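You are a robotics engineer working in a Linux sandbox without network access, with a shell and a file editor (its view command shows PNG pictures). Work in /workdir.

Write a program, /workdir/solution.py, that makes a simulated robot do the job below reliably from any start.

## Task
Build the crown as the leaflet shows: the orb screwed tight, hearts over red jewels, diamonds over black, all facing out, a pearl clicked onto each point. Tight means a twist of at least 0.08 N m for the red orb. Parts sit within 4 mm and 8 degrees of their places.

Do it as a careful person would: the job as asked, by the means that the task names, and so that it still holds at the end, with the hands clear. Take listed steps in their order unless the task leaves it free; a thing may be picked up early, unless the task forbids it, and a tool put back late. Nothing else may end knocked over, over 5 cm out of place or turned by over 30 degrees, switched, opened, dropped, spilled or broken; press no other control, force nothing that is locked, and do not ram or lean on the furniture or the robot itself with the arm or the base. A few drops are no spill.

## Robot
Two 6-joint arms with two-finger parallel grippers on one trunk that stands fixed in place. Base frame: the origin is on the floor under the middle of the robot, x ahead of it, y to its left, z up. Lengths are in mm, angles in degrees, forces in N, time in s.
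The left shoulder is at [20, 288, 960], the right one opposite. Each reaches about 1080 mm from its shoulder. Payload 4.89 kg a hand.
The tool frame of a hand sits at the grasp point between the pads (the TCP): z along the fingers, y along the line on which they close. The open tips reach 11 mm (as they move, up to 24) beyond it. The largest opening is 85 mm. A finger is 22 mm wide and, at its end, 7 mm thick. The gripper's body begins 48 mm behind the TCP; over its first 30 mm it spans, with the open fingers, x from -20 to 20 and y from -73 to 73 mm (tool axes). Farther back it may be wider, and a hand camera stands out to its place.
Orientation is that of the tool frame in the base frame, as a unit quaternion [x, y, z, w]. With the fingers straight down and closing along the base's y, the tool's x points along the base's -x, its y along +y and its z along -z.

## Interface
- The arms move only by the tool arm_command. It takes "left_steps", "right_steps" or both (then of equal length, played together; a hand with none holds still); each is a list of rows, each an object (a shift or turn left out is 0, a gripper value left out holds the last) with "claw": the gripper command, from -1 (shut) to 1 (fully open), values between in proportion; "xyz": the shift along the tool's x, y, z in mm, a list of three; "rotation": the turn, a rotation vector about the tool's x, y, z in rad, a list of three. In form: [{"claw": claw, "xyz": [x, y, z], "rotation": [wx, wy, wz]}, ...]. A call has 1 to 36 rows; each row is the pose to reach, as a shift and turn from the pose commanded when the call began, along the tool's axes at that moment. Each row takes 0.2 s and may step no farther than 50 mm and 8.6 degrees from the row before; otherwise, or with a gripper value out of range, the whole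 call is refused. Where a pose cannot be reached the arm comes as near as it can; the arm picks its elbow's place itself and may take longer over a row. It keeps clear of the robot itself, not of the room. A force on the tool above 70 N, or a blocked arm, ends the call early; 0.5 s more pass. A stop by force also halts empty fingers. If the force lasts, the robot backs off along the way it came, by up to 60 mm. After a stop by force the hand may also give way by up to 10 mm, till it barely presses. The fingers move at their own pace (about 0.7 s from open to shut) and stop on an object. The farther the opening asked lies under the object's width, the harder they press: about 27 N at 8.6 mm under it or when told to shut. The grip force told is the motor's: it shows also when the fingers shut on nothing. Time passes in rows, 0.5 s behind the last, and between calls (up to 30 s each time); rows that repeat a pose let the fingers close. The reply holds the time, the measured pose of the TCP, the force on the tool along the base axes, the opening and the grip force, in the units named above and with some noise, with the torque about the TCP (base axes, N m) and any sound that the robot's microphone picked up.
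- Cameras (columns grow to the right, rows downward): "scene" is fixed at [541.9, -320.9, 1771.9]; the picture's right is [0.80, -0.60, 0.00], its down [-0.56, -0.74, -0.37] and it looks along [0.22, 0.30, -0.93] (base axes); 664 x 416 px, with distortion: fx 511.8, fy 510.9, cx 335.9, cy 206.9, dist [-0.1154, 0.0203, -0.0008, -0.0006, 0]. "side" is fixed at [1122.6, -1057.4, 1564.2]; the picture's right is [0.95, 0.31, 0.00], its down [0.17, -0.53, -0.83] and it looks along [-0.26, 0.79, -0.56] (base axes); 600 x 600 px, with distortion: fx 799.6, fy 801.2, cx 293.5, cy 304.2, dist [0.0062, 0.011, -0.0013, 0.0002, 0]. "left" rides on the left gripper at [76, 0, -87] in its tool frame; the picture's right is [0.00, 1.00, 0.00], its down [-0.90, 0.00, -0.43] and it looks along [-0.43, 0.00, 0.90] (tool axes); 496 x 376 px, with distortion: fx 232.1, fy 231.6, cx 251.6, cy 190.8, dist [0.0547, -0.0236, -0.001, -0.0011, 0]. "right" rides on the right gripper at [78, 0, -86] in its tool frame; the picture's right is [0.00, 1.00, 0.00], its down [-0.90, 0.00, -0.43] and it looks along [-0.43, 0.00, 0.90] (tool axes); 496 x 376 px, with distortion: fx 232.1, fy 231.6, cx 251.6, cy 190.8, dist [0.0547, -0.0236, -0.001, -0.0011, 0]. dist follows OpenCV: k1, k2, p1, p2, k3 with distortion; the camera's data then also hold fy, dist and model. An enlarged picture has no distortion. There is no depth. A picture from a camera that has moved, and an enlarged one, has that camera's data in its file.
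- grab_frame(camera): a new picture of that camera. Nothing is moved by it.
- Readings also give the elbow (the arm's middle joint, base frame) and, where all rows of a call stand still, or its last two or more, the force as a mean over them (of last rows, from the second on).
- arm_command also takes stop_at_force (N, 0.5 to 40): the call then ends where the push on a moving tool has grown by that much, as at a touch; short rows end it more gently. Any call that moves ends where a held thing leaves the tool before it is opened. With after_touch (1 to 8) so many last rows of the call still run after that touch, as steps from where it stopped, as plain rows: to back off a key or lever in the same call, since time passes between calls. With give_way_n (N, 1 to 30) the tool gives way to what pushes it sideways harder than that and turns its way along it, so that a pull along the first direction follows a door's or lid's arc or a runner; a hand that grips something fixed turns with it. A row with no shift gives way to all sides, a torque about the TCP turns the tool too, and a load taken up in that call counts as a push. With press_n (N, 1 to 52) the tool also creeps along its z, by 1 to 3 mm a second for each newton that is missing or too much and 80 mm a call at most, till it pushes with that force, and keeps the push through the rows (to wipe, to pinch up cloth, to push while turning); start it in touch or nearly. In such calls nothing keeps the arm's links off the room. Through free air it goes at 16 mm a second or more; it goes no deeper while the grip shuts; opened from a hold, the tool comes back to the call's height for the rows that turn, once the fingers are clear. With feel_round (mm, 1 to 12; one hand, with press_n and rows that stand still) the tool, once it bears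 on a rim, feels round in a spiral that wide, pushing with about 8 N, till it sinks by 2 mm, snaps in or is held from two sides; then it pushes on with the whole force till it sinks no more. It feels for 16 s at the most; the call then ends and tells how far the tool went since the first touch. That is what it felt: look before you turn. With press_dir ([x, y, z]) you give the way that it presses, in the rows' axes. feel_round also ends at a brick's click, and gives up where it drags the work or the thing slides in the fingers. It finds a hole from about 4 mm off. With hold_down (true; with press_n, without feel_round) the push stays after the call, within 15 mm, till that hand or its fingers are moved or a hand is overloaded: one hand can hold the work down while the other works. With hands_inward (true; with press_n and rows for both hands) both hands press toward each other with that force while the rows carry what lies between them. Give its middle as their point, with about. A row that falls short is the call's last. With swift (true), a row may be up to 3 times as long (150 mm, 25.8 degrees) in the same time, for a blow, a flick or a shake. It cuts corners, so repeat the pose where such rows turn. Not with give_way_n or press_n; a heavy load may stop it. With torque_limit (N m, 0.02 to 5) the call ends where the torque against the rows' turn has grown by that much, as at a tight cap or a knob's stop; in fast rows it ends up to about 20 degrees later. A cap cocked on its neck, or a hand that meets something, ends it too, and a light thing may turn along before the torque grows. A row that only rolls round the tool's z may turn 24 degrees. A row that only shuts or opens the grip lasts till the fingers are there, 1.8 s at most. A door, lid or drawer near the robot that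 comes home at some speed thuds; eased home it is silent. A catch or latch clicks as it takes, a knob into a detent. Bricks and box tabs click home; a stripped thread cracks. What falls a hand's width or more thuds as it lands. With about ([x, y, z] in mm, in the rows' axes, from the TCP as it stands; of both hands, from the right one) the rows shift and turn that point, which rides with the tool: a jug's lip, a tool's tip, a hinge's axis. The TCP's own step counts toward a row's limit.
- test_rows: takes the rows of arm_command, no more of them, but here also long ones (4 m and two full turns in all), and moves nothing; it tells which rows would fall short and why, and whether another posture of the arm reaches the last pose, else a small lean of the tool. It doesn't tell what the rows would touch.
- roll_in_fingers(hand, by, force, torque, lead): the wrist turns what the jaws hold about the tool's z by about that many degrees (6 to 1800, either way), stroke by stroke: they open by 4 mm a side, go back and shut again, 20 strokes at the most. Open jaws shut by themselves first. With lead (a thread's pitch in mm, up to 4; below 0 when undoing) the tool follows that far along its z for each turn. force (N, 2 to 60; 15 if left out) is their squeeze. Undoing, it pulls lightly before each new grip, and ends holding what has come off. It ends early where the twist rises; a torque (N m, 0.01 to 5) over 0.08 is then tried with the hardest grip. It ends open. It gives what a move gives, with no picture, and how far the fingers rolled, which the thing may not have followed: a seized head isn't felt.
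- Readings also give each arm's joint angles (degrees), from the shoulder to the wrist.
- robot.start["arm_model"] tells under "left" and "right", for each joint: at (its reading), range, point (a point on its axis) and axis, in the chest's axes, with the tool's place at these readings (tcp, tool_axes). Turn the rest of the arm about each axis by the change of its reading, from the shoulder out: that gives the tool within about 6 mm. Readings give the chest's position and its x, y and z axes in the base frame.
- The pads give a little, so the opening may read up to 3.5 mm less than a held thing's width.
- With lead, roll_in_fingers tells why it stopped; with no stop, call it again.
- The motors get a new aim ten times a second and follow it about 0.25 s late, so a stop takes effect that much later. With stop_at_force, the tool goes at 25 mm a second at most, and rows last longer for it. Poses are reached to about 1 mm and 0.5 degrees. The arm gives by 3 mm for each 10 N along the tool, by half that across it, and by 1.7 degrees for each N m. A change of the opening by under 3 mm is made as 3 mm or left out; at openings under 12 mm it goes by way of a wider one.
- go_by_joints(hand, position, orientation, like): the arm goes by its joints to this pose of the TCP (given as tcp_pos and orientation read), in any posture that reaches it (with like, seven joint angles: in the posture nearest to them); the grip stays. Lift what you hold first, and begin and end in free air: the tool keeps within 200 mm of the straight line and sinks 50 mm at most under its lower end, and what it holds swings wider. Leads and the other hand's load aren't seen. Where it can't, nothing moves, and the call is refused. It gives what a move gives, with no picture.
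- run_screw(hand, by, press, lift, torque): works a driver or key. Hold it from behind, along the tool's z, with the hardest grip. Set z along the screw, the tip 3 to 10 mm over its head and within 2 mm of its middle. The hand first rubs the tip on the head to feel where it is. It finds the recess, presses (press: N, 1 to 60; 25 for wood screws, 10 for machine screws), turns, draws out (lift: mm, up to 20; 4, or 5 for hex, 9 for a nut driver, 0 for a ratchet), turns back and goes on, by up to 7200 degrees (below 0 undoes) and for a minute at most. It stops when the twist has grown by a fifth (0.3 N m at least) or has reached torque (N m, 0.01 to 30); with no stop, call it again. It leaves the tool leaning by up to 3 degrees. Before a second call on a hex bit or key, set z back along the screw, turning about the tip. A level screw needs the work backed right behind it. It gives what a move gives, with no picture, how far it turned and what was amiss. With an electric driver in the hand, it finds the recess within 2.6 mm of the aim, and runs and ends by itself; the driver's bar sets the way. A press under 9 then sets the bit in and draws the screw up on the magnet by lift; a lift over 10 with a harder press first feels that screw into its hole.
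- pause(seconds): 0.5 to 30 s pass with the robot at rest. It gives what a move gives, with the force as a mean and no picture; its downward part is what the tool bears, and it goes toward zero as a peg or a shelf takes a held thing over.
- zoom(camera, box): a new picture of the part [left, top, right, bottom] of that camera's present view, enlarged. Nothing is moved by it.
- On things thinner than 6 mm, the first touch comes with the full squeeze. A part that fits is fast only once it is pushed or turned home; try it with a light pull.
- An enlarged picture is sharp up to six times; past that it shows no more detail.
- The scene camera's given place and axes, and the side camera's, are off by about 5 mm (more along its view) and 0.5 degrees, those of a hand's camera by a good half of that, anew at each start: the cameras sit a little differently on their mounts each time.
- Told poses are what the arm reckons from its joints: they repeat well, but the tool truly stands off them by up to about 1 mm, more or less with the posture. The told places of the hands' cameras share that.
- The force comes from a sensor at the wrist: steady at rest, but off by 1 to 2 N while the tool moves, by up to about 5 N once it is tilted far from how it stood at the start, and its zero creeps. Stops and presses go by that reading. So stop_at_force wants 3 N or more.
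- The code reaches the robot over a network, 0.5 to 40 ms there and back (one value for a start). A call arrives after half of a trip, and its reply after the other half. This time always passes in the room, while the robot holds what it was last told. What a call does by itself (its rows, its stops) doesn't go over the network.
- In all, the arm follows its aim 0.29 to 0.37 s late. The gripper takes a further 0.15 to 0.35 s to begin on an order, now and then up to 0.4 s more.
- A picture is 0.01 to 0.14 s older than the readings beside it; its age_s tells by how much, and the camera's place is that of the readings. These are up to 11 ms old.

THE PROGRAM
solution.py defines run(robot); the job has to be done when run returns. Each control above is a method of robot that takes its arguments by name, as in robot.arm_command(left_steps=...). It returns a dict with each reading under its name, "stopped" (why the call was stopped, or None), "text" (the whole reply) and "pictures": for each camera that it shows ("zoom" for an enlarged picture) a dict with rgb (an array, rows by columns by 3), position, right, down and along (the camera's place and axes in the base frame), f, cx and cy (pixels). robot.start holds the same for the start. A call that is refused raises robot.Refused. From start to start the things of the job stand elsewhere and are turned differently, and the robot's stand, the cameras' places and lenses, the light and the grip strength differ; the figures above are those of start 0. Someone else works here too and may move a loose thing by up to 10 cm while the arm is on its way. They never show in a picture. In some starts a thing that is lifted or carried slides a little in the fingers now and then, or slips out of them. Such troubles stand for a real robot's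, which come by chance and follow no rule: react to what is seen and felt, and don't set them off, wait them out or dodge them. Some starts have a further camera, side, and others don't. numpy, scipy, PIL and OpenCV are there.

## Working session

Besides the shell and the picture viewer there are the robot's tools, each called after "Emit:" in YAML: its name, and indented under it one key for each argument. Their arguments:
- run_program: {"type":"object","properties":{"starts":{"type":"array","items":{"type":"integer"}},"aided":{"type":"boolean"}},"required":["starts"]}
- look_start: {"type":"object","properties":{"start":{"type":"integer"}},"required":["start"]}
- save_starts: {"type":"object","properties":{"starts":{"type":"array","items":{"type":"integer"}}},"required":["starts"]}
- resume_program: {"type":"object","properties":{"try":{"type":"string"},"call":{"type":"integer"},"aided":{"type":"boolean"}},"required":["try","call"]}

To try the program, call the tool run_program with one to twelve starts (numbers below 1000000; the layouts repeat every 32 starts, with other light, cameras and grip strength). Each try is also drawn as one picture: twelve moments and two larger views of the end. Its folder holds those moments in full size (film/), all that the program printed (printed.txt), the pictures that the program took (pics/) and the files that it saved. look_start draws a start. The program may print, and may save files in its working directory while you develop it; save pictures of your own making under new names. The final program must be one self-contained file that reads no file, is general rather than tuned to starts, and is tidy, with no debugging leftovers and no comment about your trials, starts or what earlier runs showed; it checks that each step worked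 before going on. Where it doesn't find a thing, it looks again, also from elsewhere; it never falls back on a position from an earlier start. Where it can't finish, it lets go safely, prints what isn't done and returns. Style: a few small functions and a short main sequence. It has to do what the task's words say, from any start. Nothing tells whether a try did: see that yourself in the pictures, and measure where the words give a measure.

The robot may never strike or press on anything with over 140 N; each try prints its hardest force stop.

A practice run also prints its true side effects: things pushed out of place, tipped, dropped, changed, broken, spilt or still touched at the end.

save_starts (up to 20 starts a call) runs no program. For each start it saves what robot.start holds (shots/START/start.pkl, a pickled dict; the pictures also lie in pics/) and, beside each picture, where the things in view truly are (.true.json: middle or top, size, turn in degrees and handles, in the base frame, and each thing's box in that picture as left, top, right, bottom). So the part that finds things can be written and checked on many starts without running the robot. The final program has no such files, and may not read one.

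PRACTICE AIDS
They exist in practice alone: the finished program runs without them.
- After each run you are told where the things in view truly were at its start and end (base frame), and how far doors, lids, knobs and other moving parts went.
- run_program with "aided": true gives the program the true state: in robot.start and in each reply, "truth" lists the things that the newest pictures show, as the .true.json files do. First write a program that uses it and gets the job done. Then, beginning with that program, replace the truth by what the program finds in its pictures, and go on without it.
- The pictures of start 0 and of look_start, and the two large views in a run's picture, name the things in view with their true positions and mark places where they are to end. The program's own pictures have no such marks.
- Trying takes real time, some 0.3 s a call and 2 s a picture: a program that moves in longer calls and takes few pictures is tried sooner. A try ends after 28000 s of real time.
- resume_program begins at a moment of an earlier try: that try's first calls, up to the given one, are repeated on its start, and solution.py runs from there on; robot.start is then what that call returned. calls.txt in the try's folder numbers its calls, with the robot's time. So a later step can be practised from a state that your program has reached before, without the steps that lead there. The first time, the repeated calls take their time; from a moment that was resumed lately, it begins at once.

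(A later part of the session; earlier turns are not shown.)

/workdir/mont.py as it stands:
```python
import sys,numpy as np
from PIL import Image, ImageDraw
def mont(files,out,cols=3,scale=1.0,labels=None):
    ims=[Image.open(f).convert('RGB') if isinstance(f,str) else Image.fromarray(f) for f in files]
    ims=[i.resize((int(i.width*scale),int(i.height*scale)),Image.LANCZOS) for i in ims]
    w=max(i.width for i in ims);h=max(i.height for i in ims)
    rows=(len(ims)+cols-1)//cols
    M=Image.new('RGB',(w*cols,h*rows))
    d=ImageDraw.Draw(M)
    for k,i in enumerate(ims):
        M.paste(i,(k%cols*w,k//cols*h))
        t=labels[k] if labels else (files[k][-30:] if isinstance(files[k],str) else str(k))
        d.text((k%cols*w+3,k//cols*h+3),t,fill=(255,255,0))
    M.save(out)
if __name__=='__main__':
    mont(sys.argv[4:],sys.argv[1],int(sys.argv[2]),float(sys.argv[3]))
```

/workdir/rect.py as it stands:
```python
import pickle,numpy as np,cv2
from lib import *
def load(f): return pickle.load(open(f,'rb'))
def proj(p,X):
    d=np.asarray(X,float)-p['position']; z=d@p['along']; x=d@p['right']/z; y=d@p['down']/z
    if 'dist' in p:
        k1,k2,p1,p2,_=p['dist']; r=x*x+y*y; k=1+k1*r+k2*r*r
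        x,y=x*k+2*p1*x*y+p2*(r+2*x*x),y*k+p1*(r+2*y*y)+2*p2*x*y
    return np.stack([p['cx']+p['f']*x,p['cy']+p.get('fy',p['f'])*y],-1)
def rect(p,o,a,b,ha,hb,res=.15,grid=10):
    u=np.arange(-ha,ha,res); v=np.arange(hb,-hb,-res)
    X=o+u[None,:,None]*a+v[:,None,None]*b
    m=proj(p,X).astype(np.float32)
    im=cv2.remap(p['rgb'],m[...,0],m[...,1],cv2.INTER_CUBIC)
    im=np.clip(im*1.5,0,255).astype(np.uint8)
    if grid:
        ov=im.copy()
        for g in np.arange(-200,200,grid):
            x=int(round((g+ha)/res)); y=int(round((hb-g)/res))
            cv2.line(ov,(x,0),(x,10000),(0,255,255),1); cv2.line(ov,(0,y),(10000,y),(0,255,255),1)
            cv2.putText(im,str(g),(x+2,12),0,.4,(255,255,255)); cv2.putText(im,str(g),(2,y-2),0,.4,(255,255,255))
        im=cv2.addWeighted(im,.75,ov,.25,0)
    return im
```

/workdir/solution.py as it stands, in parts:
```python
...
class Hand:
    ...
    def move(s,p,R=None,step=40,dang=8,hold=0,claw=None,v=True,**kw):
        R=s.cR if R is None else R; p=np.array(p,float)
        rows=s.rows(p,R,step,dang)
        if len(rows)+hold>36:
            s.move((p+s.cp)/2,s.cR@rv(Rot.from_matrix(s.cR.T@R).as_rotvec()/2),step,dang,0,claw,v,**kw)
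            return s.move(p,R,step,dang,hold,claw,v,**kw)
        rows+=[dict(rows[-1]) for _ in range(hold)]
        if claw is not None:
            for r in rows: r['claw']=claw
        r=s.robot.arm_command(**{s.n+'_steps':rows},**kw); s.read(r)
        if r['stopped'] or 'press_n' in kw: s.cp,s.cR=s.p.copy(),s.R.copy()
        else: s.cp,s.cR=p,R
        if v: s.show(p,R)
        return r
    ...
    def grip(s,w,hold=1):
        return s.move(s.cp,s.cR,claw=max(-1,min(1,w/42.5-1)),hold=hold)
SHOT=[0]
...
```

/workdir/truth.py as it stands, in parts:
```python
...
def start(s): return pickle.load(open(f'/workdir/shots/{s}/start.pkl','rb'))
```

View /workdir/v/a.png

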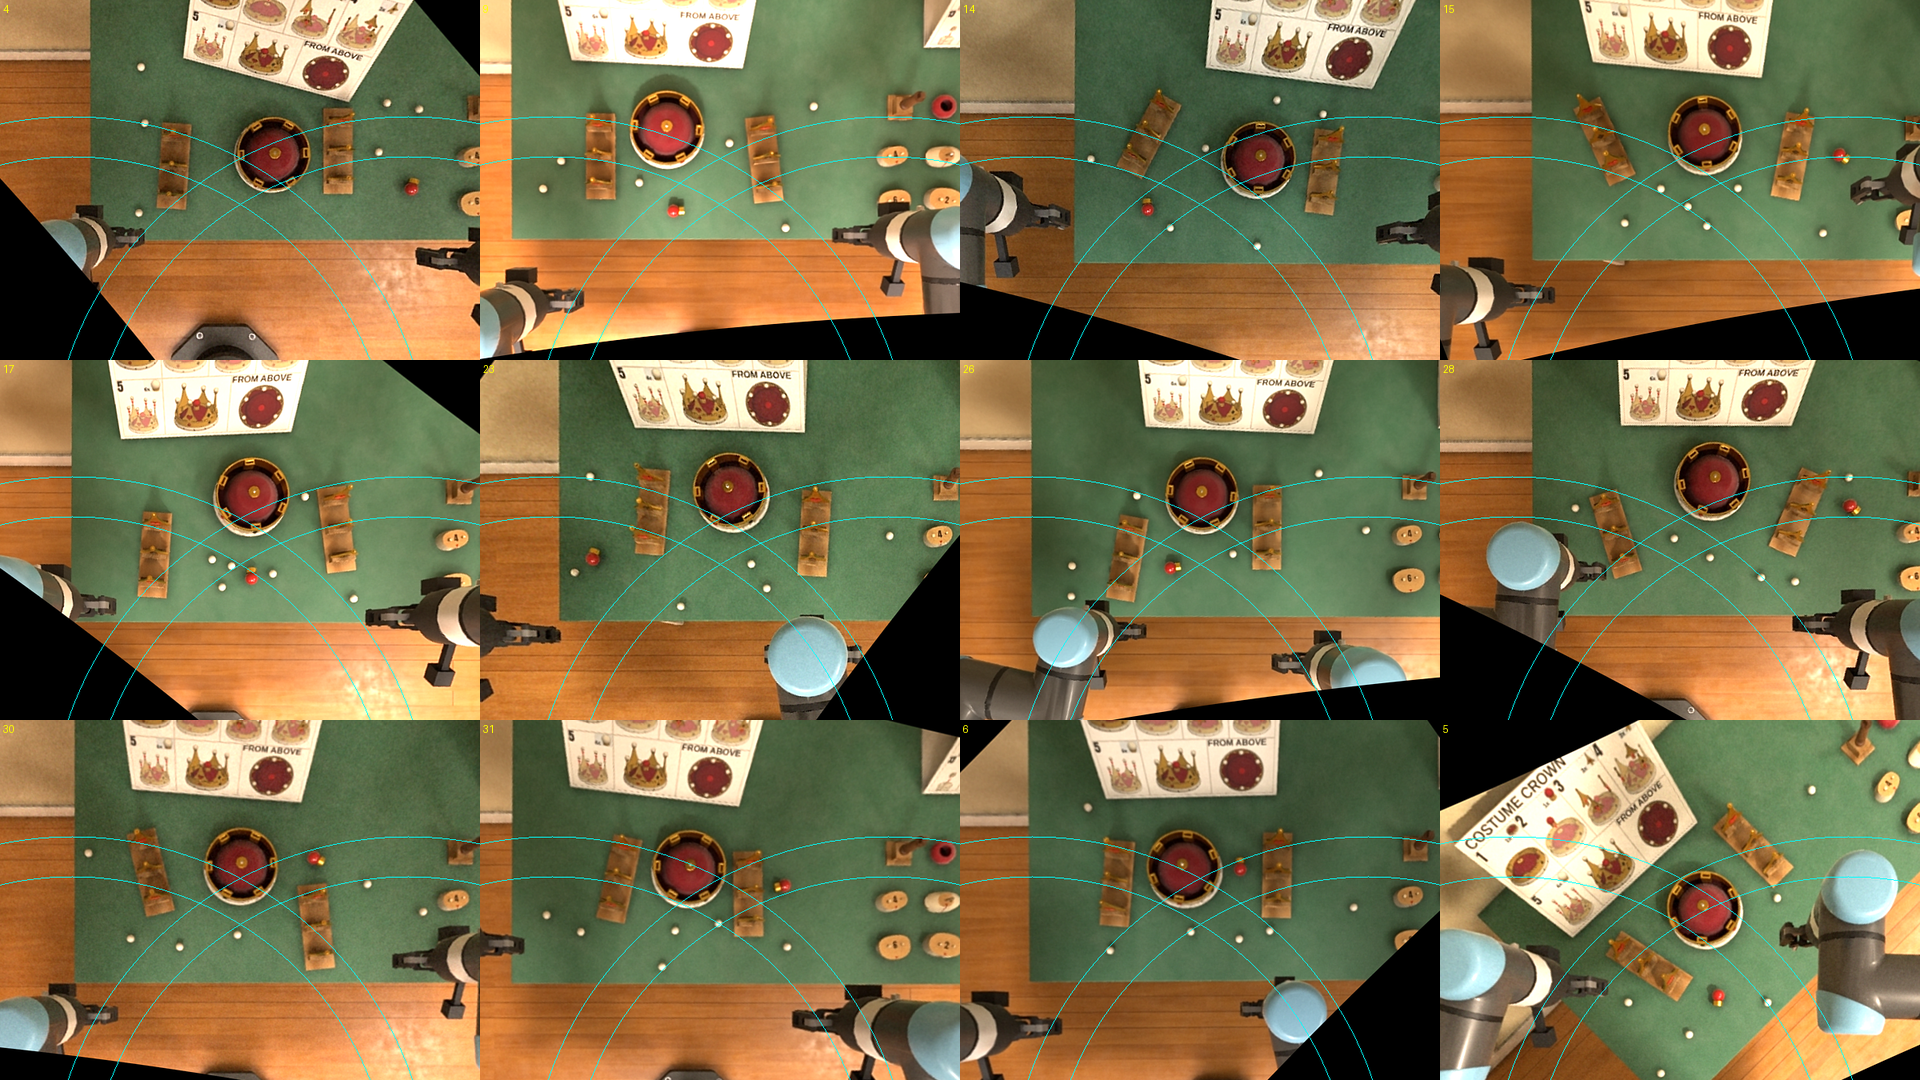

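```bash
cd /workdir; cat > lib.py <<'E'
import numpy as np, pickle, cv2
from PIL import Image
from scipy.spatial.transform import Rotation as Rot
def rv(v): return Rot.from_rotvec(v).as_matrix()
def rz(a): return rv([0,0,np.radians(a)])
def ry(a): return rv([0,np.radians(a),0])
def rx(a): return rv([np.radians(a),0,0])
DOWN=np.diag([-1.,1,-1]); UP=np.array([0,0,1.])
V=lambda *a: np.array(a,float)
def hd(a): return V(np.cos(np.radians(a)),np.sin(np.radians(a)),0)
def att(az,tilt): return rz(az)@ry(-tilt)@DOWN
class Kin:
    def __init__(s,start,hand):
        m=start['arm_model'][hand]; J=[0,1,3,4,5,6]
        s.at=np.array(m['at'])[J]; s.rng=np.array(m['range'])[J]
        o=np.array(start['chest position']); A=np.array(start['chest axes']).T
        s.pt=np.array(m['point'])[J]@A.T+o; s.ax=np.array(m['axis'])[J]@A.T
        s.ax/=np.linalg.norm(s.ax,axis=1)[:,None]
        s.tcp=A@np.array(m['tcp'])+o; s.R=Rot.from_matrix(A@np.array(m['tool_axes']).T).as_matrix()
    def fk(s,q):
        R=np.eye(3);t=np.zeros(3);P=[];Ax=[]
        for i in range(6):
            p=R@s.pt[i]+t;a=R@s.ax[i];P.append(p);Ax.append(a)
            D=rv(a*np.radians(q[i]-s.at[i]));R=D@R;t=D@(t-p)+p
        return R@s.tcp+t,R@s.R,np.array(P),np.array(Ax)
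    def ik(s,p,R,q=None,n=80):
        q=s.at.copy() if q is None else q.copy()
        for _ in range(n):
            p0,R0,P,Ax=s.fk(q)
            e=np.r_[p-p0,300*Rot.from_matrix(R@R0.T).as_rotvec()]
            if np.linalg.norm(e)<.05: break
            J=np.vstack([np.cross(Ax,p0-P).T,300*Ax.T])
            d=np.degrees(np.linalg.solve(J.T@J+25*np.eye(6),J.T@e))
            q=q+d*min(1,15/np.abs(d).max())
            q[:5]=np.clip(q[:5],s.rng[:5,0],s.rng[:5,1])
        q[5]=(q[5]+180)%360-180
        return q,np.linalg.norm(e)
class Hand:
    def __init__(s,robot,name):
        s.robot=robot; s.n=name; s.read(robot.start)
        s.k=Kin(robot.start if 'arm_model' in robot.start else MODEL,name)
    def read(s,r):
        s.r=r; n=s.n
        s.p=np.array(r[n+'_tcp_pos']); s.R=Rot.from_quat(r[n+'_orientation']).as_matrix()
        s.w=r[n+'_width']; s.F=np.array(r[n+'_force']); s.q=np.array(r[n+'_joint angles'])[[0,1,3,4,5,6]]
    def send(s,poses,claw=None,v=True,**kw):
        while poses:
            rows=[{'xyz':list(s.R.T@(p-s.p)),'rotation':list(Rot.from_matrix(s.R.T@R).as_rotvec())} for p,R in poses[:36]]
            n=len(rows)
            for i,r in enumerate(rows):
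                if np.linalg.norm(r['rotation'])>2.5: n=i;break
            rows=rows[:n]; tgt=poses[n-1]; poses=poses[n:]
            if claw is not None:
                for r in rows: r['claw']=claw
            r=s.robot.arm_command(**{s.n+'_steps':rows},**kw); s.read(r)
            if r['stopped']: break
        if v: s.show(*tgt)
        return r
    def move(s,p,R=None,step=40,dang=6,hold=0,**kw):
        R=s.R if R is None else R; p=np.array(p,float)
        d=p-s.p; w=Rot.from_matrix(s.R.T@R).as_rotvec()
        n=max(1,int(np.ceil(max(np.linalg.norm(d)/step,np.degrees(np.linalg.norm(w))/dang))))
        return s.send([(s.p+d*i/n,s.R@rv(w*i/n)) for i in range(1,n+1)]+[(p,R)]*hold,**kw)
    def travel(s,p,R,**kw):
        q,e=s.k.ik(p,R)
        assert e<1,('unreachable',p,e)
        n=int(np.ceil(max(np.abs(q-s.q).sum()/7,np.linalg.norm(p-s.p)/35,1)))
        return s.send([s.k.fk(s.q+(q-s.q)*i/n)[:2] for i in range(1,n+1)],**kw)
    def show(s,p=None,R=None):
        r=s.r;n=s.n
        e='' if p is None else 'err %s %s'%(np.round(s.p-p,1),np.round(np.degrees(Rot.from_matrix(s.R@R.T).as_rotvec()),1))
        extra=[l for l in r['text'].split('\n') if not l.startswith(('left_','right_','chest','t:')) and 'joints allow' not in l]
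        print(n[0],r.get('t'),s.p,e,'F',s.F,'T',r[n+'_wrist_torque'],'w',s.w,r[n+'_grasp_force'],extra or '')
    def grip(s,w,hold=0):
        return s.move(s.p,s.R,claw=max(-1,min(1,w/42.5-1)),hold=hold)
    def call(s,name,**kw):
        r=getattr(s.robot,name)(**kw); s.read(r); s.show(); return r
def tip(w): return np.interp(w,[0,20,40,60,85],[24,24,22.5,19,11])
def snap(robot,cam,name,box=None,hand=None):
    if box is None:
        r=robot.grab_frame(camera=cam); p=r['pictures'][cam]
    else:
        r=robot.zoom(camera=cam,box=[int(b) for b in box]); p=r['pictures']['zoom']
    Image.fromarray(p['rgb']).save(name+'.png')
    p=dict(p); p['truth']=r.get('truth')
    if hand is not None: p['tcp']=hand.p; p['R']=hand.R; p['w']=hand.w
    pickle.dump(p,open(name+'.pkl','wb'))
    return p
def truth(r,name): return [t for t in r['truth'] if name in t['name']]
def tell(p,name): print([(t['name'],t['centre'],t['yaw'],t['tilt']) for t in truth(p,name)])
CAMP=V(77,0,-86.5); CAMZ=V(-.427,0,.904); CAMY=V(-.904,0,-.427)
def campose(target,dist,az,el):
    R=rz(az)@ry(-(90-el)+25.3)@DOWN
    c=target-dist*(R@CAMZ)
    return c-R@CAMP,R
def zoomat(robot,h,X,half,name):
    c=h.p+h.R@CAMP; d=h.R.T@(X-c); z=d@CAMZ
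    u,v=251.6+232*d[1]/z,190.8+232*(d@CAMY)/z; r=232*half/z
    return snap(robot,h.n,name,[max(0,u-r*1.32),max(0,v-r),min(496,u+r*1.32),min(376,v+r)],h)
E
cat > e3.py <<'E'
def run(robot):
    L,R=Hand(robot,'left'),Hand(robot,'right')
    t=truth(robot.start,'orb')[0]; az=t['yaw']; c=V(*t['centre'])-4*hd(az); c[2]=755
    cr=V(*truth(robot.start,'crown')[0]['centre'])
    L.travel(V(450,450,1100),DOWN)
    A=att(az+180,-50)
    g=c-14*A[:,2]
    R.travel(g+V(0,0,150),A,claw=.1)
    R.move(g-40*A[:,2],A); zoomat(robot,R,c,30,'o0')
    R.move(g,A,step=10); R.move(g,A)
    R.grip(0); zoomat(robot,R,c,30,'o1')
    R.move(g+V(0,0,100),A)
    B=att(az+180,33); B=att(20,33)
    c=V(640,-150,763); g=c-14*B[:,2]
    R.travel(g+V(0,0,100),B); tell(zoomat(robot,R,R.p+14*R.R[:,2],30,'o2'),'orb')
    R.move(g+V(0,0,8),B)
    R.move(g-V(0,0,5),B,step=1,stop_at_force=3)
    R.grip(45); R.move(R.p+V(0,0,60),B)
    tell(zoomat(robot,R,c,30,'o3'),'orb')
    p=snap(robot,'scene','o4'); tell(p,'orb'); c=V(*truth(p,'orb')[0]['centre']); c[2]=763
    A=att(20,0); g=c+V(0,0,10)
    R.move(g+V(0,0,50),A); R.move(g,A,step=15); R.move(g,A); R.grip(0)
    R.move(g+V(0,0,130),A)
    g=V(cr[0],cr[1],813+23+10)
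    R.travel(g+V(0,0,60),A); R.move(g+V(0,0,25),A); R.move(g+V(0,0,25),A)
    L.travel(*campose(V(cr[0],cr[1],815),230,-80,25))
    tell(zoomat(robot,R,V(cr[0],cr[1],820),30,'o5'),'orb')
    R.move(g+V(0,0,4),A); R.move(g+V(0,0,4),A)
    zoomat(robot,L,V(cr[0],cr[1],820),30,'o6')
    R.move(g-V(0,0,10),A,step=1,stop_at_force=4)
    zoomat(robot,L,V(cr[0],cr[1],820),30,'o7')
    R.move(R.p,hold=10,press_n=8,feel_round=3)
    zoomat(robot,L,V(cr[0],cr[1],820),30,'o8')
    for i in range(3):
        R.call('roll_in_fingers',hand='right',by=720,lead=1,torque=.15)
        p=zoomat(robot,L,V(cr[0],cr[1],820),30,'o9%d'%i); tell(p,'orb'); tell(p,'crown')
E
cat lib.py e3.py > solution.py
```

```text
(no output)
```

Emit:
run_program:
  starts: [25]
  aided: true

```text
start 25: the program ran to its end; ended at 215 s after 40 calls; force stops 0; side effects: none; picture: runs/007_start25/film.png
truly, at the start (base frame, mm): crown band middle [791.0, -36.0, 776.0], turned 180.0 degrees; tall heart point middle [735.0, 193.0, 799.0], turned -89.0 degrees; short diamond point middle [725.0, -249.0, 788.0], turned -67.0 degrees; tall heart point middle [875.0, 196.0, 799.0], turned -89.0 degrees; short diamond point middle [805.0, 195.0, 788.0], turned -89.0 degrees; tall heart point middle [853.0, -194.0, 799.0], turned -67.0 degrees; short diamond point middle [789.0, -221.0, 788.0], turned -67.0 degrees; pearl middle [721.0, 286.0, 750.0], turned 34.0 degrees; pearl middle [966.0, -197.0, 750.0], turned -121.0 degrees; pearl middle [828.0, 329.0, 750.0], turned -9.0 degrees; pearl middle [637.0, -32.0, 750.0], turned 114.0 degrees; pearl middle [915.0, 46.0, 750.0], turned -108.0 degrees; pearl middle [636.0, -389.0, 750.0], turned -49.0 degrees; red orb middle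 [627.0, -136.0, 754.0], turned 117.0 degrees; slotted block middle [789.0, -221.0, 753.0], turned -67.0 degrees; slotted block middle [805.0, 195.0, 753.0], turned -89.0 degrees
truly, at the end (base frame, mm): crown band middle [791.0, -35.0, 776.0], turned 176.0 degrees; tall heart point middle [735.0, 193.0, 799.0], turned -89.0 degrees; short diamond point middle [725.0, -249.0, 788.0], turned -67.0 degrees; tall heart point middle [875.0, 196.0, 799.0], turned -89.0 degrees; short diamond point middle [805.0, 195.0, 788.0], turned -89.0 degrees; tall heart point middle [853.0, -194.0, 799.0], turned -67.0 degrees; short diamond point middle [789.0, -221.0, 788.0], turned -67.0 degrees; pearl middle [721.0, 286.0, 750.0], turned 34.0 degrees; pearl middle [966.0, -197.0, 750.0], turned -121.0 degrees; pearl middle [828.0, 329.0, 750.0], turned -9.0 degrees; pearl middle [637.0, -32.0, 750.0], turned 114.0 degrees; pearl middle [915.0, 46.0, 750.0], turned -108.0 degrees; pearl middle [636.0, -389.0, 750.0], turned -49.0 degrees; red orb middle [791.0, -35.0, 823.0], turned -160.0 degrees; slotted block middle [805.0, 195.0, 753.0], turned -89.0 degrees; slotted block middle [789.0, -221.0, 753.0], turned -67.0 degrees
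.9  0.6  0.7] [-0.1 -0.1  0. ] F [-0.5 -0.2 -0.9] T [0.02, -0.08, 0.01] w 45.6 0.1 
r 33.2 [ 640.8 -150.7  772.7] err [ 0.8 -0.7 -0.3] [ 0.  -0.1  0. ] F [-0.1  0.1  0.4] T [-0.02, -0.02, 0.02] w 45.6 0.0 
r 34.0 [ 640.  -149.2  772.8] err [ 0.   0.8 -0.2] [-0.1 -0.1  0. ] F [ 0.1  0.4 -0.2] T [-0.06, 0.0, 0.0] w 45.6 0.1 
r 36.0 [ 640.  -149.2  773. ] err [0.  0.  0.2] [0. 0. 0.] F [ 0.2  0.3 -0.3] T [-0.05, 0.0, -0.01] w 29.6 37.5 
r 37.4 [ 640.7 -151.1  903.5] err [ 0.7 -1.1  0.5] [0.2 0.3 0. ] F [ 0.   0.7 -1.8] T [-0.11, 0.0, -0.01] w 29.6 38.0 
r 41.1 [790.7 -35.2 905.8] err [-0.3  0.8 -0.2] [ 0.  -0.2  0. ] F [-0.2 -0.5 -0.3] T [0.05, -0.05, 0.0] w 29.6 38.1 
r 42.0 [791.1 -36.4 871.1] err [ 0.1 -0.4  0.1] [0.1 0.2 0. ] F [-0.2  0.9 -1.1] T [-0.11, -0.05, -0.01] w 29.6 37.5 
r 42.9 [790.8 -36.5 870.7] err [-0.2 -0.5 -0.3] [-0.1 -0.1  0. ] F [-0.1  0.5 -0.9] T [-0.04, -0.05, -0.01] w 29.6 38.0 
l 50.5 [774.3  56.3 893.6] err [-0.4 -0.2 -1.3] [-0.1  0.  -0.1] F [ 0.4 -0.5 -0.3] T [0.01, 0.07, -0.02] w 85.2 0.0 
[('red orb', [790.0, -37.0, 857.0], -158.0, 0)]
r 51.5 [791.1 -35.3 850.6] err [0.1 0.7 0.6] [ 0.  -0.2  0. ] F [-0.1  0.1 -0.4] T [-0.01, -0.04, 0.01] w 29.6 38.0 
r 52.4 [791.  -36.2 849.4] err [ 0.  -0.2 -0.6] [0.1 0.4 0. ] F [ 0.3  0.2 -0.8] T [-0.01, 0.03, 0.02] w 29.6 37.9 
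r 55.8 [790.8 -36.  840.2] err [-0.2  0.   4.2] [-0.   0.  -0.4] F [0.9 0.  0.2] T [0.02, 0.08, -0.02] w 29.6 38.0 ["stopped in row 14 (right hand): the force on the tool changed by as much as was asked; the commanded pose now lies on the row's line, as far along as the tool got"]
r 73.2 [793.8 -35.4 839.1] err [ 3.   0.6 -1.1] [-0.1 -0.2 -0.2] F [-1.7  4.9  7. ] T [-0.09, 0.01, 0.01] w 29.6 38.1 ['the right tool went since the first touch: [3.1, 0.7, -0.9]']
r 126.3 [793.3 -35.5 838.4]  F [-0.4  0.2 -0.2] T [-0.03, -0.06, 0.01] w 42.4 0.2 ['fingers rolled: 720.0', 'strokes: 6']
[('red orb', [794.0, -35.0, 824.0], -157.0, 0)]
[('crown band', [794.0, -35.0, 776.0], 178.0, 0)]
r 194.7 [793.3 -35.3 836.8]  F [-0.1  0.4 -1.2] T [-0.05, -0.01, 0.01] w 42.8 0.1 ['fingers rolled: 568.0', 'strokes: 8']
[('red orb', [791.0, -35.0, 823.0], -77.0, 0)]
[('crown band', [791.0, -35.0, 776.0], -100.0, 0)]
r 214.8 [792.3 -35.3 836.9]  F [ 0.3  0.5 -0.3] T [-0.05, 0.04, -0.02] w 42.0 0.1 ['fingers rolled: 73.0', 'strokes: 2', 'stopped: the twist at the wrist rose to the torque asked for']
[('red orb', [791.0, -35.0, 823.0], -160.0, 0)]
[('crown band', [791.0, -35.0, 776.0], 176.0, 0)]
```

```bash
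cd /workdir/runs/007_start25; python3 ../../mont.py ../../v/a.png 4 .9 o0.png o1.png o2.png o3.png o5.png o6.png o7.png o8.png o90.png o91.png o92.png; head -14 printed.txt | cut -c1-220
```

```text
l 4.1 [ 449.5  450.1 1099.3] err [-0.5  0.1 -0.7] [-0.1 -0.1 -0.1] F [ 1.2 -0.1  0.5] T [0.0, 0.17, -0.02] w 85.2 0.1 
r 9.1 [ 634.2 -149.5  913.8] err [ 0.5 -0.4 -0.2] [-0.   0.  -0.2] F [ 1.6  3.2 -0.7] T [-0.17, 0.11, 0.28] w 47.2 0.1 
r 10.6 [ 647.4 -175.4  789.8] err [-0.2  1.   0.1] [0.1 0.2 0.1] F [1.6 2.1 0.1] T [-0.15, 0.07, 0.25] w 47.2 0.2 
r 12.2 [ 633.5 -149.3  764.5] err [-0.2 -0.2  0.5] [-0.2 -0.3 -0. ] F [1.1 2.1 0. ] T [-0.12, 0.06, 0.21] w 47.2 0.0 
r 13.0 [ 633.7 -149.2  763.6] err [ 0.  -0.1 -0.4] [ 0.   0.2 -0. ] F [ 1.5  2.8 -0.2] T [-0.19, 0.11, 0.26] w 47.2 0.0 
r 14.3 [ 633.8 -149.3  763.5] err [ 0.1 -0.1 -0.1] [0. 0. 0.] F [1.6 2.9 0.1] T [-0.23, 0.08, 0.26] w 29.6 37.8 
r 15.7 [ 633.2 -149.3  864.4] err [-0.5 -0.2  0.4] [ 0.3 -0.2  0.3] F [ 1.2  2.3 -0.8] T [-0.09, 0.07, 0.23] w 29.6 37.9 
r 23.0 [ 633.3 -152.7  874.3] err [ 0.5 -0.1 -0.4] [-0.3 -0.1 -0. ] F [ 0.4  1.4 -0.8] T [-0.13, -0.01, -0.09] w 29.6 38.3 
[('red orb', [640.0, -150.0, 858.0], -158.0, 0)]
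r 24.4 [ 631.9 -152.5  783.3] err [-0.9  0.1  0.6] [ 0.2  0.  -0.1] F [ 0.4  1.4 -0.1] T [-0.15, 0.03, -0.08] w 29.6 37.6 
r 27.2 [ 632.7 -152.4  775.3] err [-0.1  0.2  5.6] [ 0.1  0.1 -0.1] F [0.8 1.6 0.5] T [-0.18, 0.05, -0.07] w 29.6 37.8 ["stopped in row 11 (right hand): the force on the tool changed by as much as was asked; the commande
r 28.4 [ 632.6 -152.4  775.3] err [-0.1  0.   0. ] [0. 0. 0.] F [ 0.5  1.5 -0.1] T [-0.16, 0.05, -0.07] w 45.6 0.2 
r 29.5 [ 632.6 -152.5  834.8] err [ 0.  -0.1 -0.5] [-0.3  0.2 -0. ] F [-0.2  1.9 -0.4] T [-0.21, -0.07, -0.16] w 45.6 0.1 
[('red orb', [640.0, -150.0, 759.0], -158.0, 0)]
```

View /workdir/v/a.png

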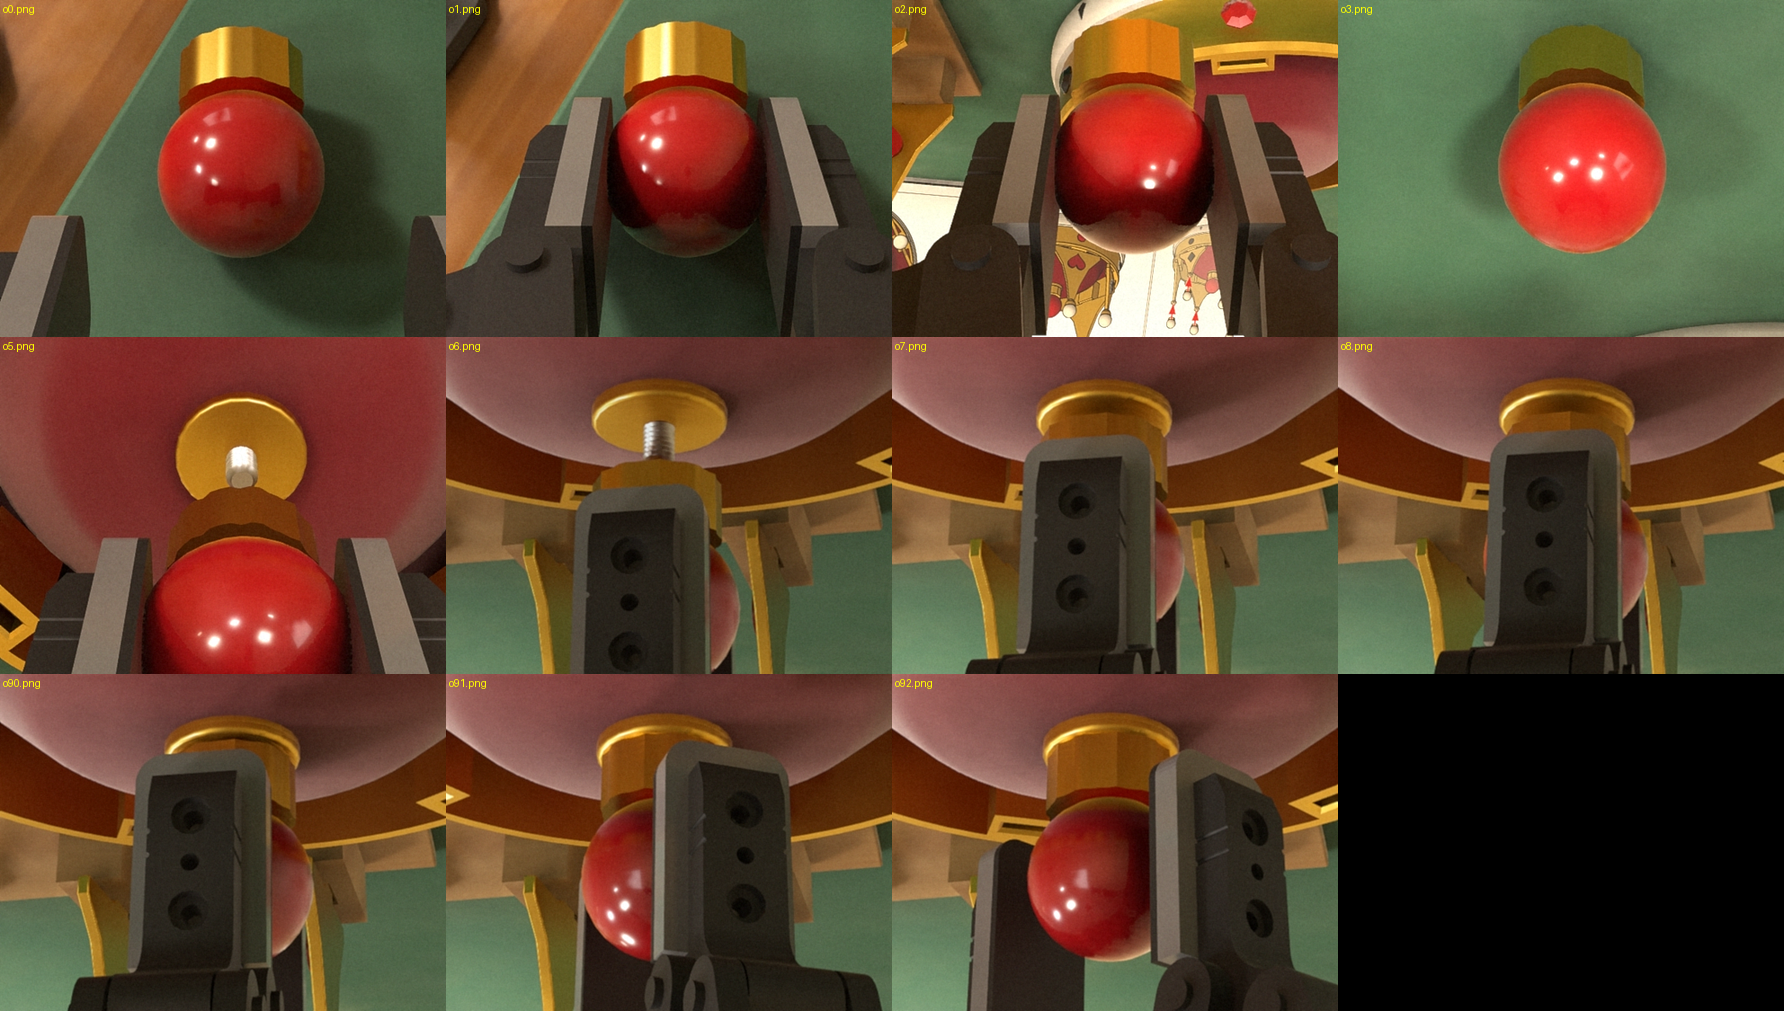

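```bash
cd /workdir; tail -9 runs/007_start25/calls.txt; python3 - <<'E'
import pickle
d=pickle.load(open('shots/25/start.pkl','rb'))
open('model.py','w').write('MODEL='+repr({k:d[k] for k in('arm_model','chest position','chest axes')})+'\n')
E
cat > e4.py <<'E'
def run(robot):
    L,R=Hand(robot,'left'),Hand(robot,'right')
    R.grip(0); R.move(R.p,hold=3)
    R.move(R.p,hold=8,press_n=15)
    R.move(R.p,R.R@rz(-100),press_n=15,dang=10); R.move(R.p,hold=3)
    R.grip(42); R.move(R.p,R.R@rz(-100)); R.grip(0)
    for k in range(3):
        R.move(R.p,hold=3)
        r=R.move(R.p,R.R@rz(170),dang=4,press_n=15,torque_limit=.15)
        R.move(R.p,hold=3)
        if r['stopped']: break
        R.grip(42); R.move(R.p,R.R@rz(-170)); R.grip(0)
    p=snap(robot,'scene','s0'); tell(p,'orb'); tell(p,'crown')
    for k in range(10):
        R.move(R.p,R.R@rz(4),dang=2,press_n=20,hold=4)
    p=snap(robot,'scene','s0'); tell(p,'orb'); tell(p,'crown')
E
cat lib.py model.py e4.py > solution.py
```

```text
32 55.9 s zoom
33 73.2 s arm_command
34 73.3 s zoom
35 126.3 s roll_in_fingers
36 126.3 s zoom
37 194.7 s roll_in_fingers
38 194.8 s zoom
39 214.8 s roll_in_fingers
40 214.8 s zoom
```

Emit:
resume_program:
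  try: "007_start25"
  call: 35
  aided: true

```text
start 25: the program ran to its end; ended at 221 s after 39 calls; force stops 0; side effects: crown band is still touched; crown orb is still touched; picture: runs/008_start25/film.png
truly, at the start (base frame, mm): crown band middle [791.0, -36.0, 776.0], turned 180.0 degrees; tall heart point middle [735.0, 193.0, 799.0], turned -89.0 degrees; short diamond point middle [725.0, -249.0, 788.0], turned -67.0 degrees; tall heart point middle [875.0, 196.0, 799.0], turned -89.0 degrees; short diamond point middle [805.0, 195.0, 788.0], turned -89.0 degrees; tall heart point middle [853.0, -194.0, 799.0], turned -67.0 degrees; short diamond point middle [789.0, -221.0, 788.0], turned -67.0 degrees; pearl middle [721.0, 286.0, 750.0], turned 34.0 degrees; pearl middle [966.0, -197.0, 750.0], turned -121.0 degrees; pearl middle [828.0, 329.0, 750.0], turned -9.0 degrees; pearl middle [637.0, -32.0, 750.0], turned 114.0 degrees; pearl middle [915.0, 46.0, 750.0], turned -108.0 degrees; pearl middle [636.0, -389.0, 750.0], turned -49.0 degrees; red orb middle [627.0, -136.0, 754.0], turned 117.0 degrees; slotted block middle [789.0, -221.0, 753.0], turned -67.0 degrees; slotted block middle [805.0, 195.0, 753.0], turned -89.0 degrees
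truly, at the end (base frame, mm): crown band middle [793.0, -32.0, 774.0], turned 169.0 degrees; tall heart point middle [735.0, 193.0, 799.0], turned -89.0 degrees; short diamond point middle [725.0, -249.0, 788.0], turned -67.0 degrees; tall heart point middle [875.0, 196.0, 799.0], turned -89.0 degrees; short diamond point middle [805.0, 195.0, 788.0], turned -89.0 degrees; tall heart point middle [853.0, -194.0, 799.0], turned -67.0 degrees; short diamond point middle [789.0, -221.0, 788.0], turned -67.0 degrees; pearl middle [721.0, 286.0, 750.0], turned 34.0 degrees; pearl middle [966.0, -197.0, 750.0], turned -121.0 degrees; pearl middle [828.0, 329.0, 750.0], turned -9.0 degrees; pearl middle [637.0, -32.0, 750.0], turned 114.0 degrees; pearl middle [915.0, 46.0, 750.0], turned -108.0 degrees; pearl middle [636.0, -389.0, 750.0], turned -49.0 degrees; red orb middle [794.0, -33.0, 821.0], turned -168.0 degrees; slotted block middle [789.0, -221.0, 753.0], turned -67.0 degrees; slotted block middle [805.0, 195.0, 753.0], turned -89.0 degrees
 [0. 0. 0.] F [-0.5  1.9 -0.1] T [-0.11, -0.06, 0.0] w 29.2 38.0 
r 178.0 [793.8 -33.  828. ] err [-0.1  0.4 -1.3] [-0.1 -0.1 -0.1] F [-7.5 -3.8 13. ] T [0.13, 0.01, 0.0] w 29.2 38.1 
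r 179.5 [793.8 -33.  828. ] err [0. 0. 0.] [0. 0. 0.] F [-7.3 -3.5 13.6] T [0.11, 0.03, 0.01] w 29.2 37.3 
r 181.2 [793.8 -33.1 827.9] err [ 0.  -0.1 -0.1] [ 0.1  0.  -0.1] F [-0.1  0.3 -0.6] T [-0.04, -0.03, -0.01] w 42.0 0.0 
r 188.3 [794.  -32.5 827.8] err [ 0.2  0.6 -0.1] [-0.  -0.  -0.2] F [-0.1  1.  -1. ] T [-0.13, -0.02, -0.02] w 42.0 0.0 
r 190.4 [794.  -32.6 828. ] err [ 0.  -0.1  0.2] [0. 0. 0.] F [ 0.2  1.  -0.5] T [-0.17, 0.0, -0.01] w 29.2 38.2 
r 191.9 [794.  -32.6 828. ] err [0. 0. 0.] [0. 0. 0.] F [ 0.3  0.9 -0.5] T [-0.15, -0.01, -0.03] w 29.2 37.5 
r 199.4 [795.3 -31.7 826.9] err [ 1.3  0.9 -1.1] [ 0.1  0.  24.7] F [ 0.9 -0.1 -0.3] T [0.02, 0.01, -0.16] w 28.9 38.4 ['stopped in row 31 (right hand): the torque grew by the amount asked; the commanded pose is now the measured one']
r 200.9 [795.3 -31.7 826.9] err [0. 0. 0.] [-0.   0.   0.2] F [-0.1 -0.3 -1.1] T [-0.04, -0.03, -0.14] w 28.9 37.6 
[('red orb', [795.0, -33.0, 823.0], -154.0, 0)]
[('crown band', [795.0, -33.0, 776.0], 178.0, 0)]
r 203.2 [795.5 -31.6 826.7] err [ 0.2  0.1 -0.2] [-0.1 -0.5  0.6] F [-6.4 -2.8 19.2] T [-0.12, -0.05, 0.12] w 28.9 37.6 
r 205.0 [795.6 -31.5 826.6] err [ 0.1  0.1 -0.1] [ 0.2 -0.1  0.2] F [-7.1 -2.7 20.9] T [-0.16, -0.11, 0.18] w 28.9 37.4 
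r 207.1 [795.4 -31.4 825.9] err [-0.2  0.1 -0.7] [-0.   0.2  0. ] F [-5.5 -0.4 19.4] T [-0.08, 0.02, 0.19] w 28.3 37.9 
r 209.0 [795.7 -31.2 825.4] err [ 0.3  0.2 -0.5] [-0.   0.2  0.2] F [-5.4 -1.  19.5] T [-0.05, -0.04, 0.52] w 28.9 37.7 
r 210.9 [795.7 -31.2 824.4] err [ 0.  0. -1.] [-0.1 -0.  -0.1] F [-5.6 -0.9 19.6] T [-0.08, 0.0, 0.4] w 29.2 38.0 
r 212.7 [795.8 -31.6 823.4] err [ 0.1 -0.4 -1. ] [-0.   0.  -0.3] F [-7.1 -3.2 19.4] T [-0.1, -0.09, 0.34] w 29.2 37.3 
r 214.8 [795.5 -31.4 822.5] err [-0.3  0.2 -0.9] [ 0.1 -0.  -0. ] F [-5.5 -2.8 18.9] T [-0.15, -0.01, 0.16] w 29.2 37.7 
r 216.7 [795.  -31.4 821.4] err [-0.5  0.  -1.1] [ 0.1 -0.  -0.2] F [-4.9 -3.1 23.6] T [-0.17, -0.14, 0.02] w 29.2 37.6 
r 218.6 [795.4 -31.4 820.6] err [ 0.4  0.  -0.8] [0.1 0.2 0.1] F [-4.5 -1.4 16.8] T [-0.15, 0.1, -0.02] w 29.2 37.5 
r 220.6 [795.  -31.7 819.6] err [-0.4 -0.3 -1. ] [-0.1 -0.1 -0.2] F [-5.7 -3.2 19.8] T [0.24, 0.18, 0.06] w 29.2 38.3 
[('red orb', [794.0, -33.0, 821.0], -168.0, 1)]
[('crown band', [793.0, -32.0, 774.0], 169.0, 1)]
```

```bash
cd /workdir; head -14 runs/008_start25/printed.txt | cut -c1-220
```

```text
r 128.4 [793.2 -35.6 838.3] err [ 0.  -0.1  0.1] [-0.1 -0.  -0.1] F [-0.4  0.1  0.3] T [-0.07, -0.07, 0.0] w 29.6 37.5 
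r 129.9 [793.2 -35.6 838.3] err [0. 0. 0.] [0. 0. 0.] F [-0.3  0.2  0.4] T [-0.08, -0.06, 0.0] w 29.6 37.8 
r 132.4 [793.2 -35.6 838.3] err [0. 0. 0.] [ 0.  -0.2  0.1] F [-3.8 -1.5 15. ] T [-0.08, -0.04, -0.01] w 29.6 37.8 
r 135.2 [794.1 -35.9 838.3] err [ 0.9 -0.3  0. ] [-0.  -0.2 -0.1] F [-1.  -1.9 15.8] T [-0.09, -0.09, -0.02] w 29.6 37.6 
r 136.7 [794.1 -35.9 838.3] err [0. 0. 0.] [0.2 0.  0. ] F [-1.  -1.3 15.8] T [-0.1, -0.06, -0.04] w 29.6 37.8 
r 138.4 [794.  -36.  838.3] err [-0.1 -0.1  0. ] [0. 0. 0.] F [-0.4  0.2 -0.9] T [-0.03, -0.06, 0.0] w 42.4 0.0 
r 141.9 [792.8 -33.7 829.7] err [-1.2  2.3 -8.6] [ -0.4   0.  -25.9] F [0.  0.2 0.2] T [-0.02, -0.01, -0.02] w 42.4 0.0 ['right hand out of reach, approached as far as the arm can: row 14 (row 14: joint 6 at its end (1 i
r 143.4 [792.9 -34.  829.9] err [ 0.1 -0.3  0.2] [-0.1 -0.  -0. ] F [ 0.3 -0.9  0.7] T [-0.06, -0.03, -0.01] w 28.9 37.6 
r 144.8 [792.9 -34.  829.9] err [0. 0. 0.] [0. 0. 0.] F [ 0.6 -1.1  0.6] T [-0.05, 0.01, -0.02] w 28.9 37.8 
r 154.8 [794.1 -33.6 829.1] err [ 1.2  0.4 -0.8] [-0.1  0.1  0.1] F [ 2.9 -0.6 13.3] T [0.09, -0.07, 0.03] w 28.9 37.7 
r 156.2 [794.1 -33.6 829.1] err [0. 0. 0.] [-0.   0.1 -0. ] F [ 3.1 -0.6 13.5] T [0.07, -0.03, 0.03] w 28.9 37.5 
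r 157.9 [794.1 -33.6 829. ] err [ 0.   0.  -0.1] [0. 0. 0.] F [-0.2 -0.2 -0.6] T [0.0, -0.03, 0.01] w 42.0 0.0 
r 165.1 [793.9 -33.6 829.1] err [-0.2  0.   0.1] [-0. -0.  0.] F [-0.4  0.7 -0.9] T [-0.11, -0.07, 0.0] w 42.0 0.1 
r 166.6 [793.9 -33.4 829.3] err [0.  0.2 0.2] [0. 0. 0.] F [-0.1  1.7 -0.3] T [-0.1, -0.02, -0.02] w 29.2 37.9 
```

```bash
cd /workdir; python3 - <<'E'
from rect import *
from mont import mont
d='runs/005_start3/'
i1=rect(load(d+'g0.pkl'),V(599.4,-99.8,999.5+100),V(-1,0,0),UP,130,140,.35,20)
i2=rect(load(d+'g1.pkl'),V(600.1,-99.9,999.8+100),V(-1,0,0),UP,100,140,.35,20)
i3=rect(load(d+'g2z.pkl'),V(600.1,-99.9,999.8+40),V(-1,0,0),UP,80,75,.19,10)
g=lambda i:(255*(i/255)**.6).astype(np.uint8)
mont([g(i1),g(i2),g(i3)],'v/a.png',3,.8)
E
```

```text
(no output)
```

View /workdir/v/a.png

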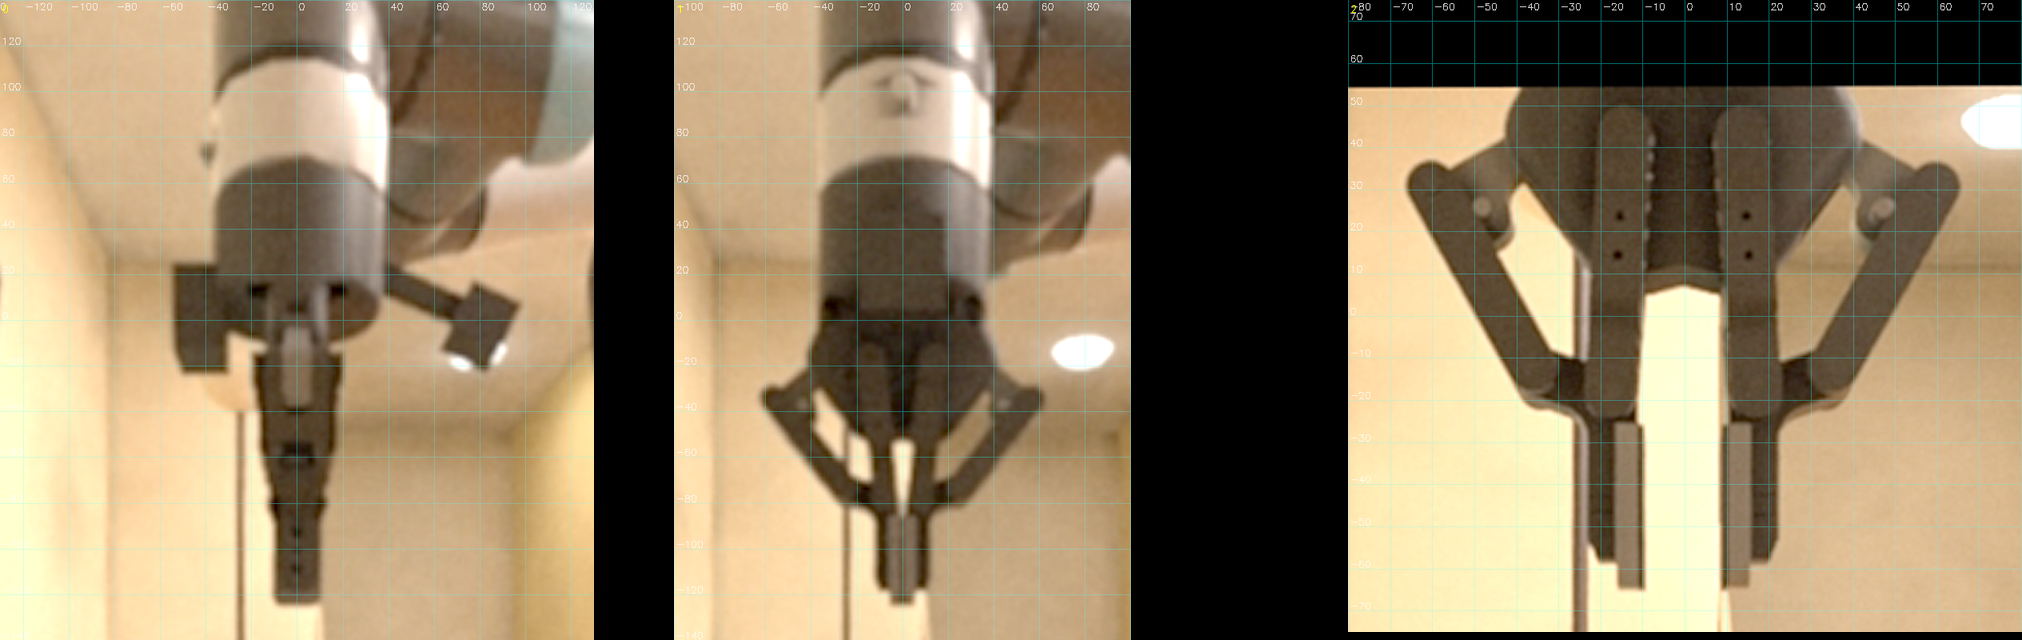

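```bash
cd /workdir; python3 - <<'E'
import re
s=open('lib.py').read()
s=s.replace("""        s.k=Kin(""","""        s.cp,s.cR=s.p,s.R
        s.k=Kin(""")
s=s.replace("list(s.R.T@(p-s.p)),'rotation':list(Rot.from_matrix(s.R.T@R)","list(s.cR.T@(p-s.cp)),'rotation':list(Rot.from_matrix(s.cR.T@R)")
s=s.replace("""            if r['stopped']: break
""","""            s.cp,s.cR=tgt
            if r['stopped'] or 'press_n' in kw or 'out of reach' in r['text']: s.cp,s.cR=s.p,s.R
            if r['stopped']: break
""")
s=s.replace("""R=s.R if R is None else R; p=np.array(p,float)
        d=p-s.p; w=Rot.from_matrix(s.R.T@R).as_rotvec()""","""R=s.cR if R is None else R; p=np.array(p,float)
        d=p-s.cp; w=Rot.from_matrix(s.cR.T@R).as_rotvec()""")
s=s.replace("[(s.p+d*i/n,s.R@rv(w*i/n))","[(s.cp+d*i/n,s.cR@rv(w*i/n))")
s=s.replace("return s.move(s.p,s.R,claw","return s.move(s.cp,s.cR,claw")
s=s.replace("s.read(r); s.show(); return r","s.read(r); s.cp,s.cR=s.p,s.R; s.show(); return r")
s=s.replace("extra or '')","[e[:150] for e in extra] or '')")
open('lib.py','w').write(s)
E
cat > e5.py <<'E'
def pgrasp(o,a,side,tilt,u,h):
    R=att(a+side*90,tilt)
    return o+h*UP-np.sign(tilt)*u*hd(a+side*90)-24*R[:,2],R
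def run(robot):
    L,R=Hand(robot,'left'),Hand(robot,'right')
    cr=V(791,-36,785)
    for H,O,o,a,slot,side,tilt,u,h,top,pearl in ((L,R,V(735,193,769),-179,90,1,30,0,33,83,V(721,286,751)),(R,L,V(725,-249,769),-157,270,-1,25,5,13,61,V(636,-389,751))):
        n=H.n[0]
        O.travel(V(450,450 if O is L else -450,1100),DOWN)
        g,A=pgrasp(o,a,side,tilt,u,h)
        H.travel(g+V(0,0,120),A,claw=-.55); H.move(g-30*A[:,2],A); zoomat(robot,H,o+30*UP,50,n+'0')
        H.move(g,A,step=10); H.grip(0); zoomat(robot,H,o+30*UP,50,n+'1')
        H.move(g+V(0,0,30),step=10);H.move(g+V(0,0,150)); tell(zoomat(robot,H,H.p+24*H.R[:,2],50,n+'2'),'point')
        s=cr+78.5*hd(slot)
        g,A=pgrasp(s,slot,side,tilt,u,h)
        H.travel(g+V(0,0,140),A); H.move(g+V(0,0,26),A)
        O.travel(*campose(s+V(0,0,30),230,slot+(30 if H is L else -30),35)); 
        tell(zoomat(robot,O,s+V(0,0,40),70,n+'3'),'point'); zoomat(robot,H,s,40,n+'4')
        H.move(g-V(0,0,6),A,step=2,stop_at_force=4); tell(zoomat(robot,O,s+V(0,0,40),70,n+'5'),'point')
        for k in range(4): H.move(H.cp-V(0,0,1),hold=2)
        H.grip(18); H.move(H.cp-40*A[:,2]); H.move(H.cp+V(0,0,100)); p=zoomat(robot,O,s+V(0,0,40),70,n+'6'); tell(p,'point'); tell(p,'crown')
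        t=min(truth(p,'point'),key=lambda t:np.linalg.norm(V(*t['centre'])-s)); pin=V(*t['centre'][:2],t['foot_top_z'][1]); print(pin)
        A=att(-20 if H is L else 20,15); g=pearl-18*A[:,2]
        H.travel(g+V(0,0,180),A,claw=-.2); H.move(g+V(0,0,10),A); H.move(g,A,step=5); H.grip(0); zoomat(robot,H,pearl,25,n+'7')
        H.move(g+V(0,0,180)); g=pin+V(0,0,11)-18*A[:,2]
        H.travel(g+V(0,0,50),A); H.move(g+V(0,0,10),A); tell(zoomat(robot,H,pin+V(0,0,10),25,n+'8'),'pearl')
        zoomat(robot,O,pin+V(0,0,5),25,n+'9')
        H.move(g-V(0,0,8),A,step=1,stop_at_force=4)
        for k in range(8): H.move(H.cp-V(0,0,1),hold=2)
        H.grip(30); H.move(H.cp+V(0,0,60)); p=zoomat(robot,O,pin,25,n+'a'); tell(p,'pearl'); tell(p,'point')
E
cat lib.py e5.py > solution.py
```

```text
(no output)
```

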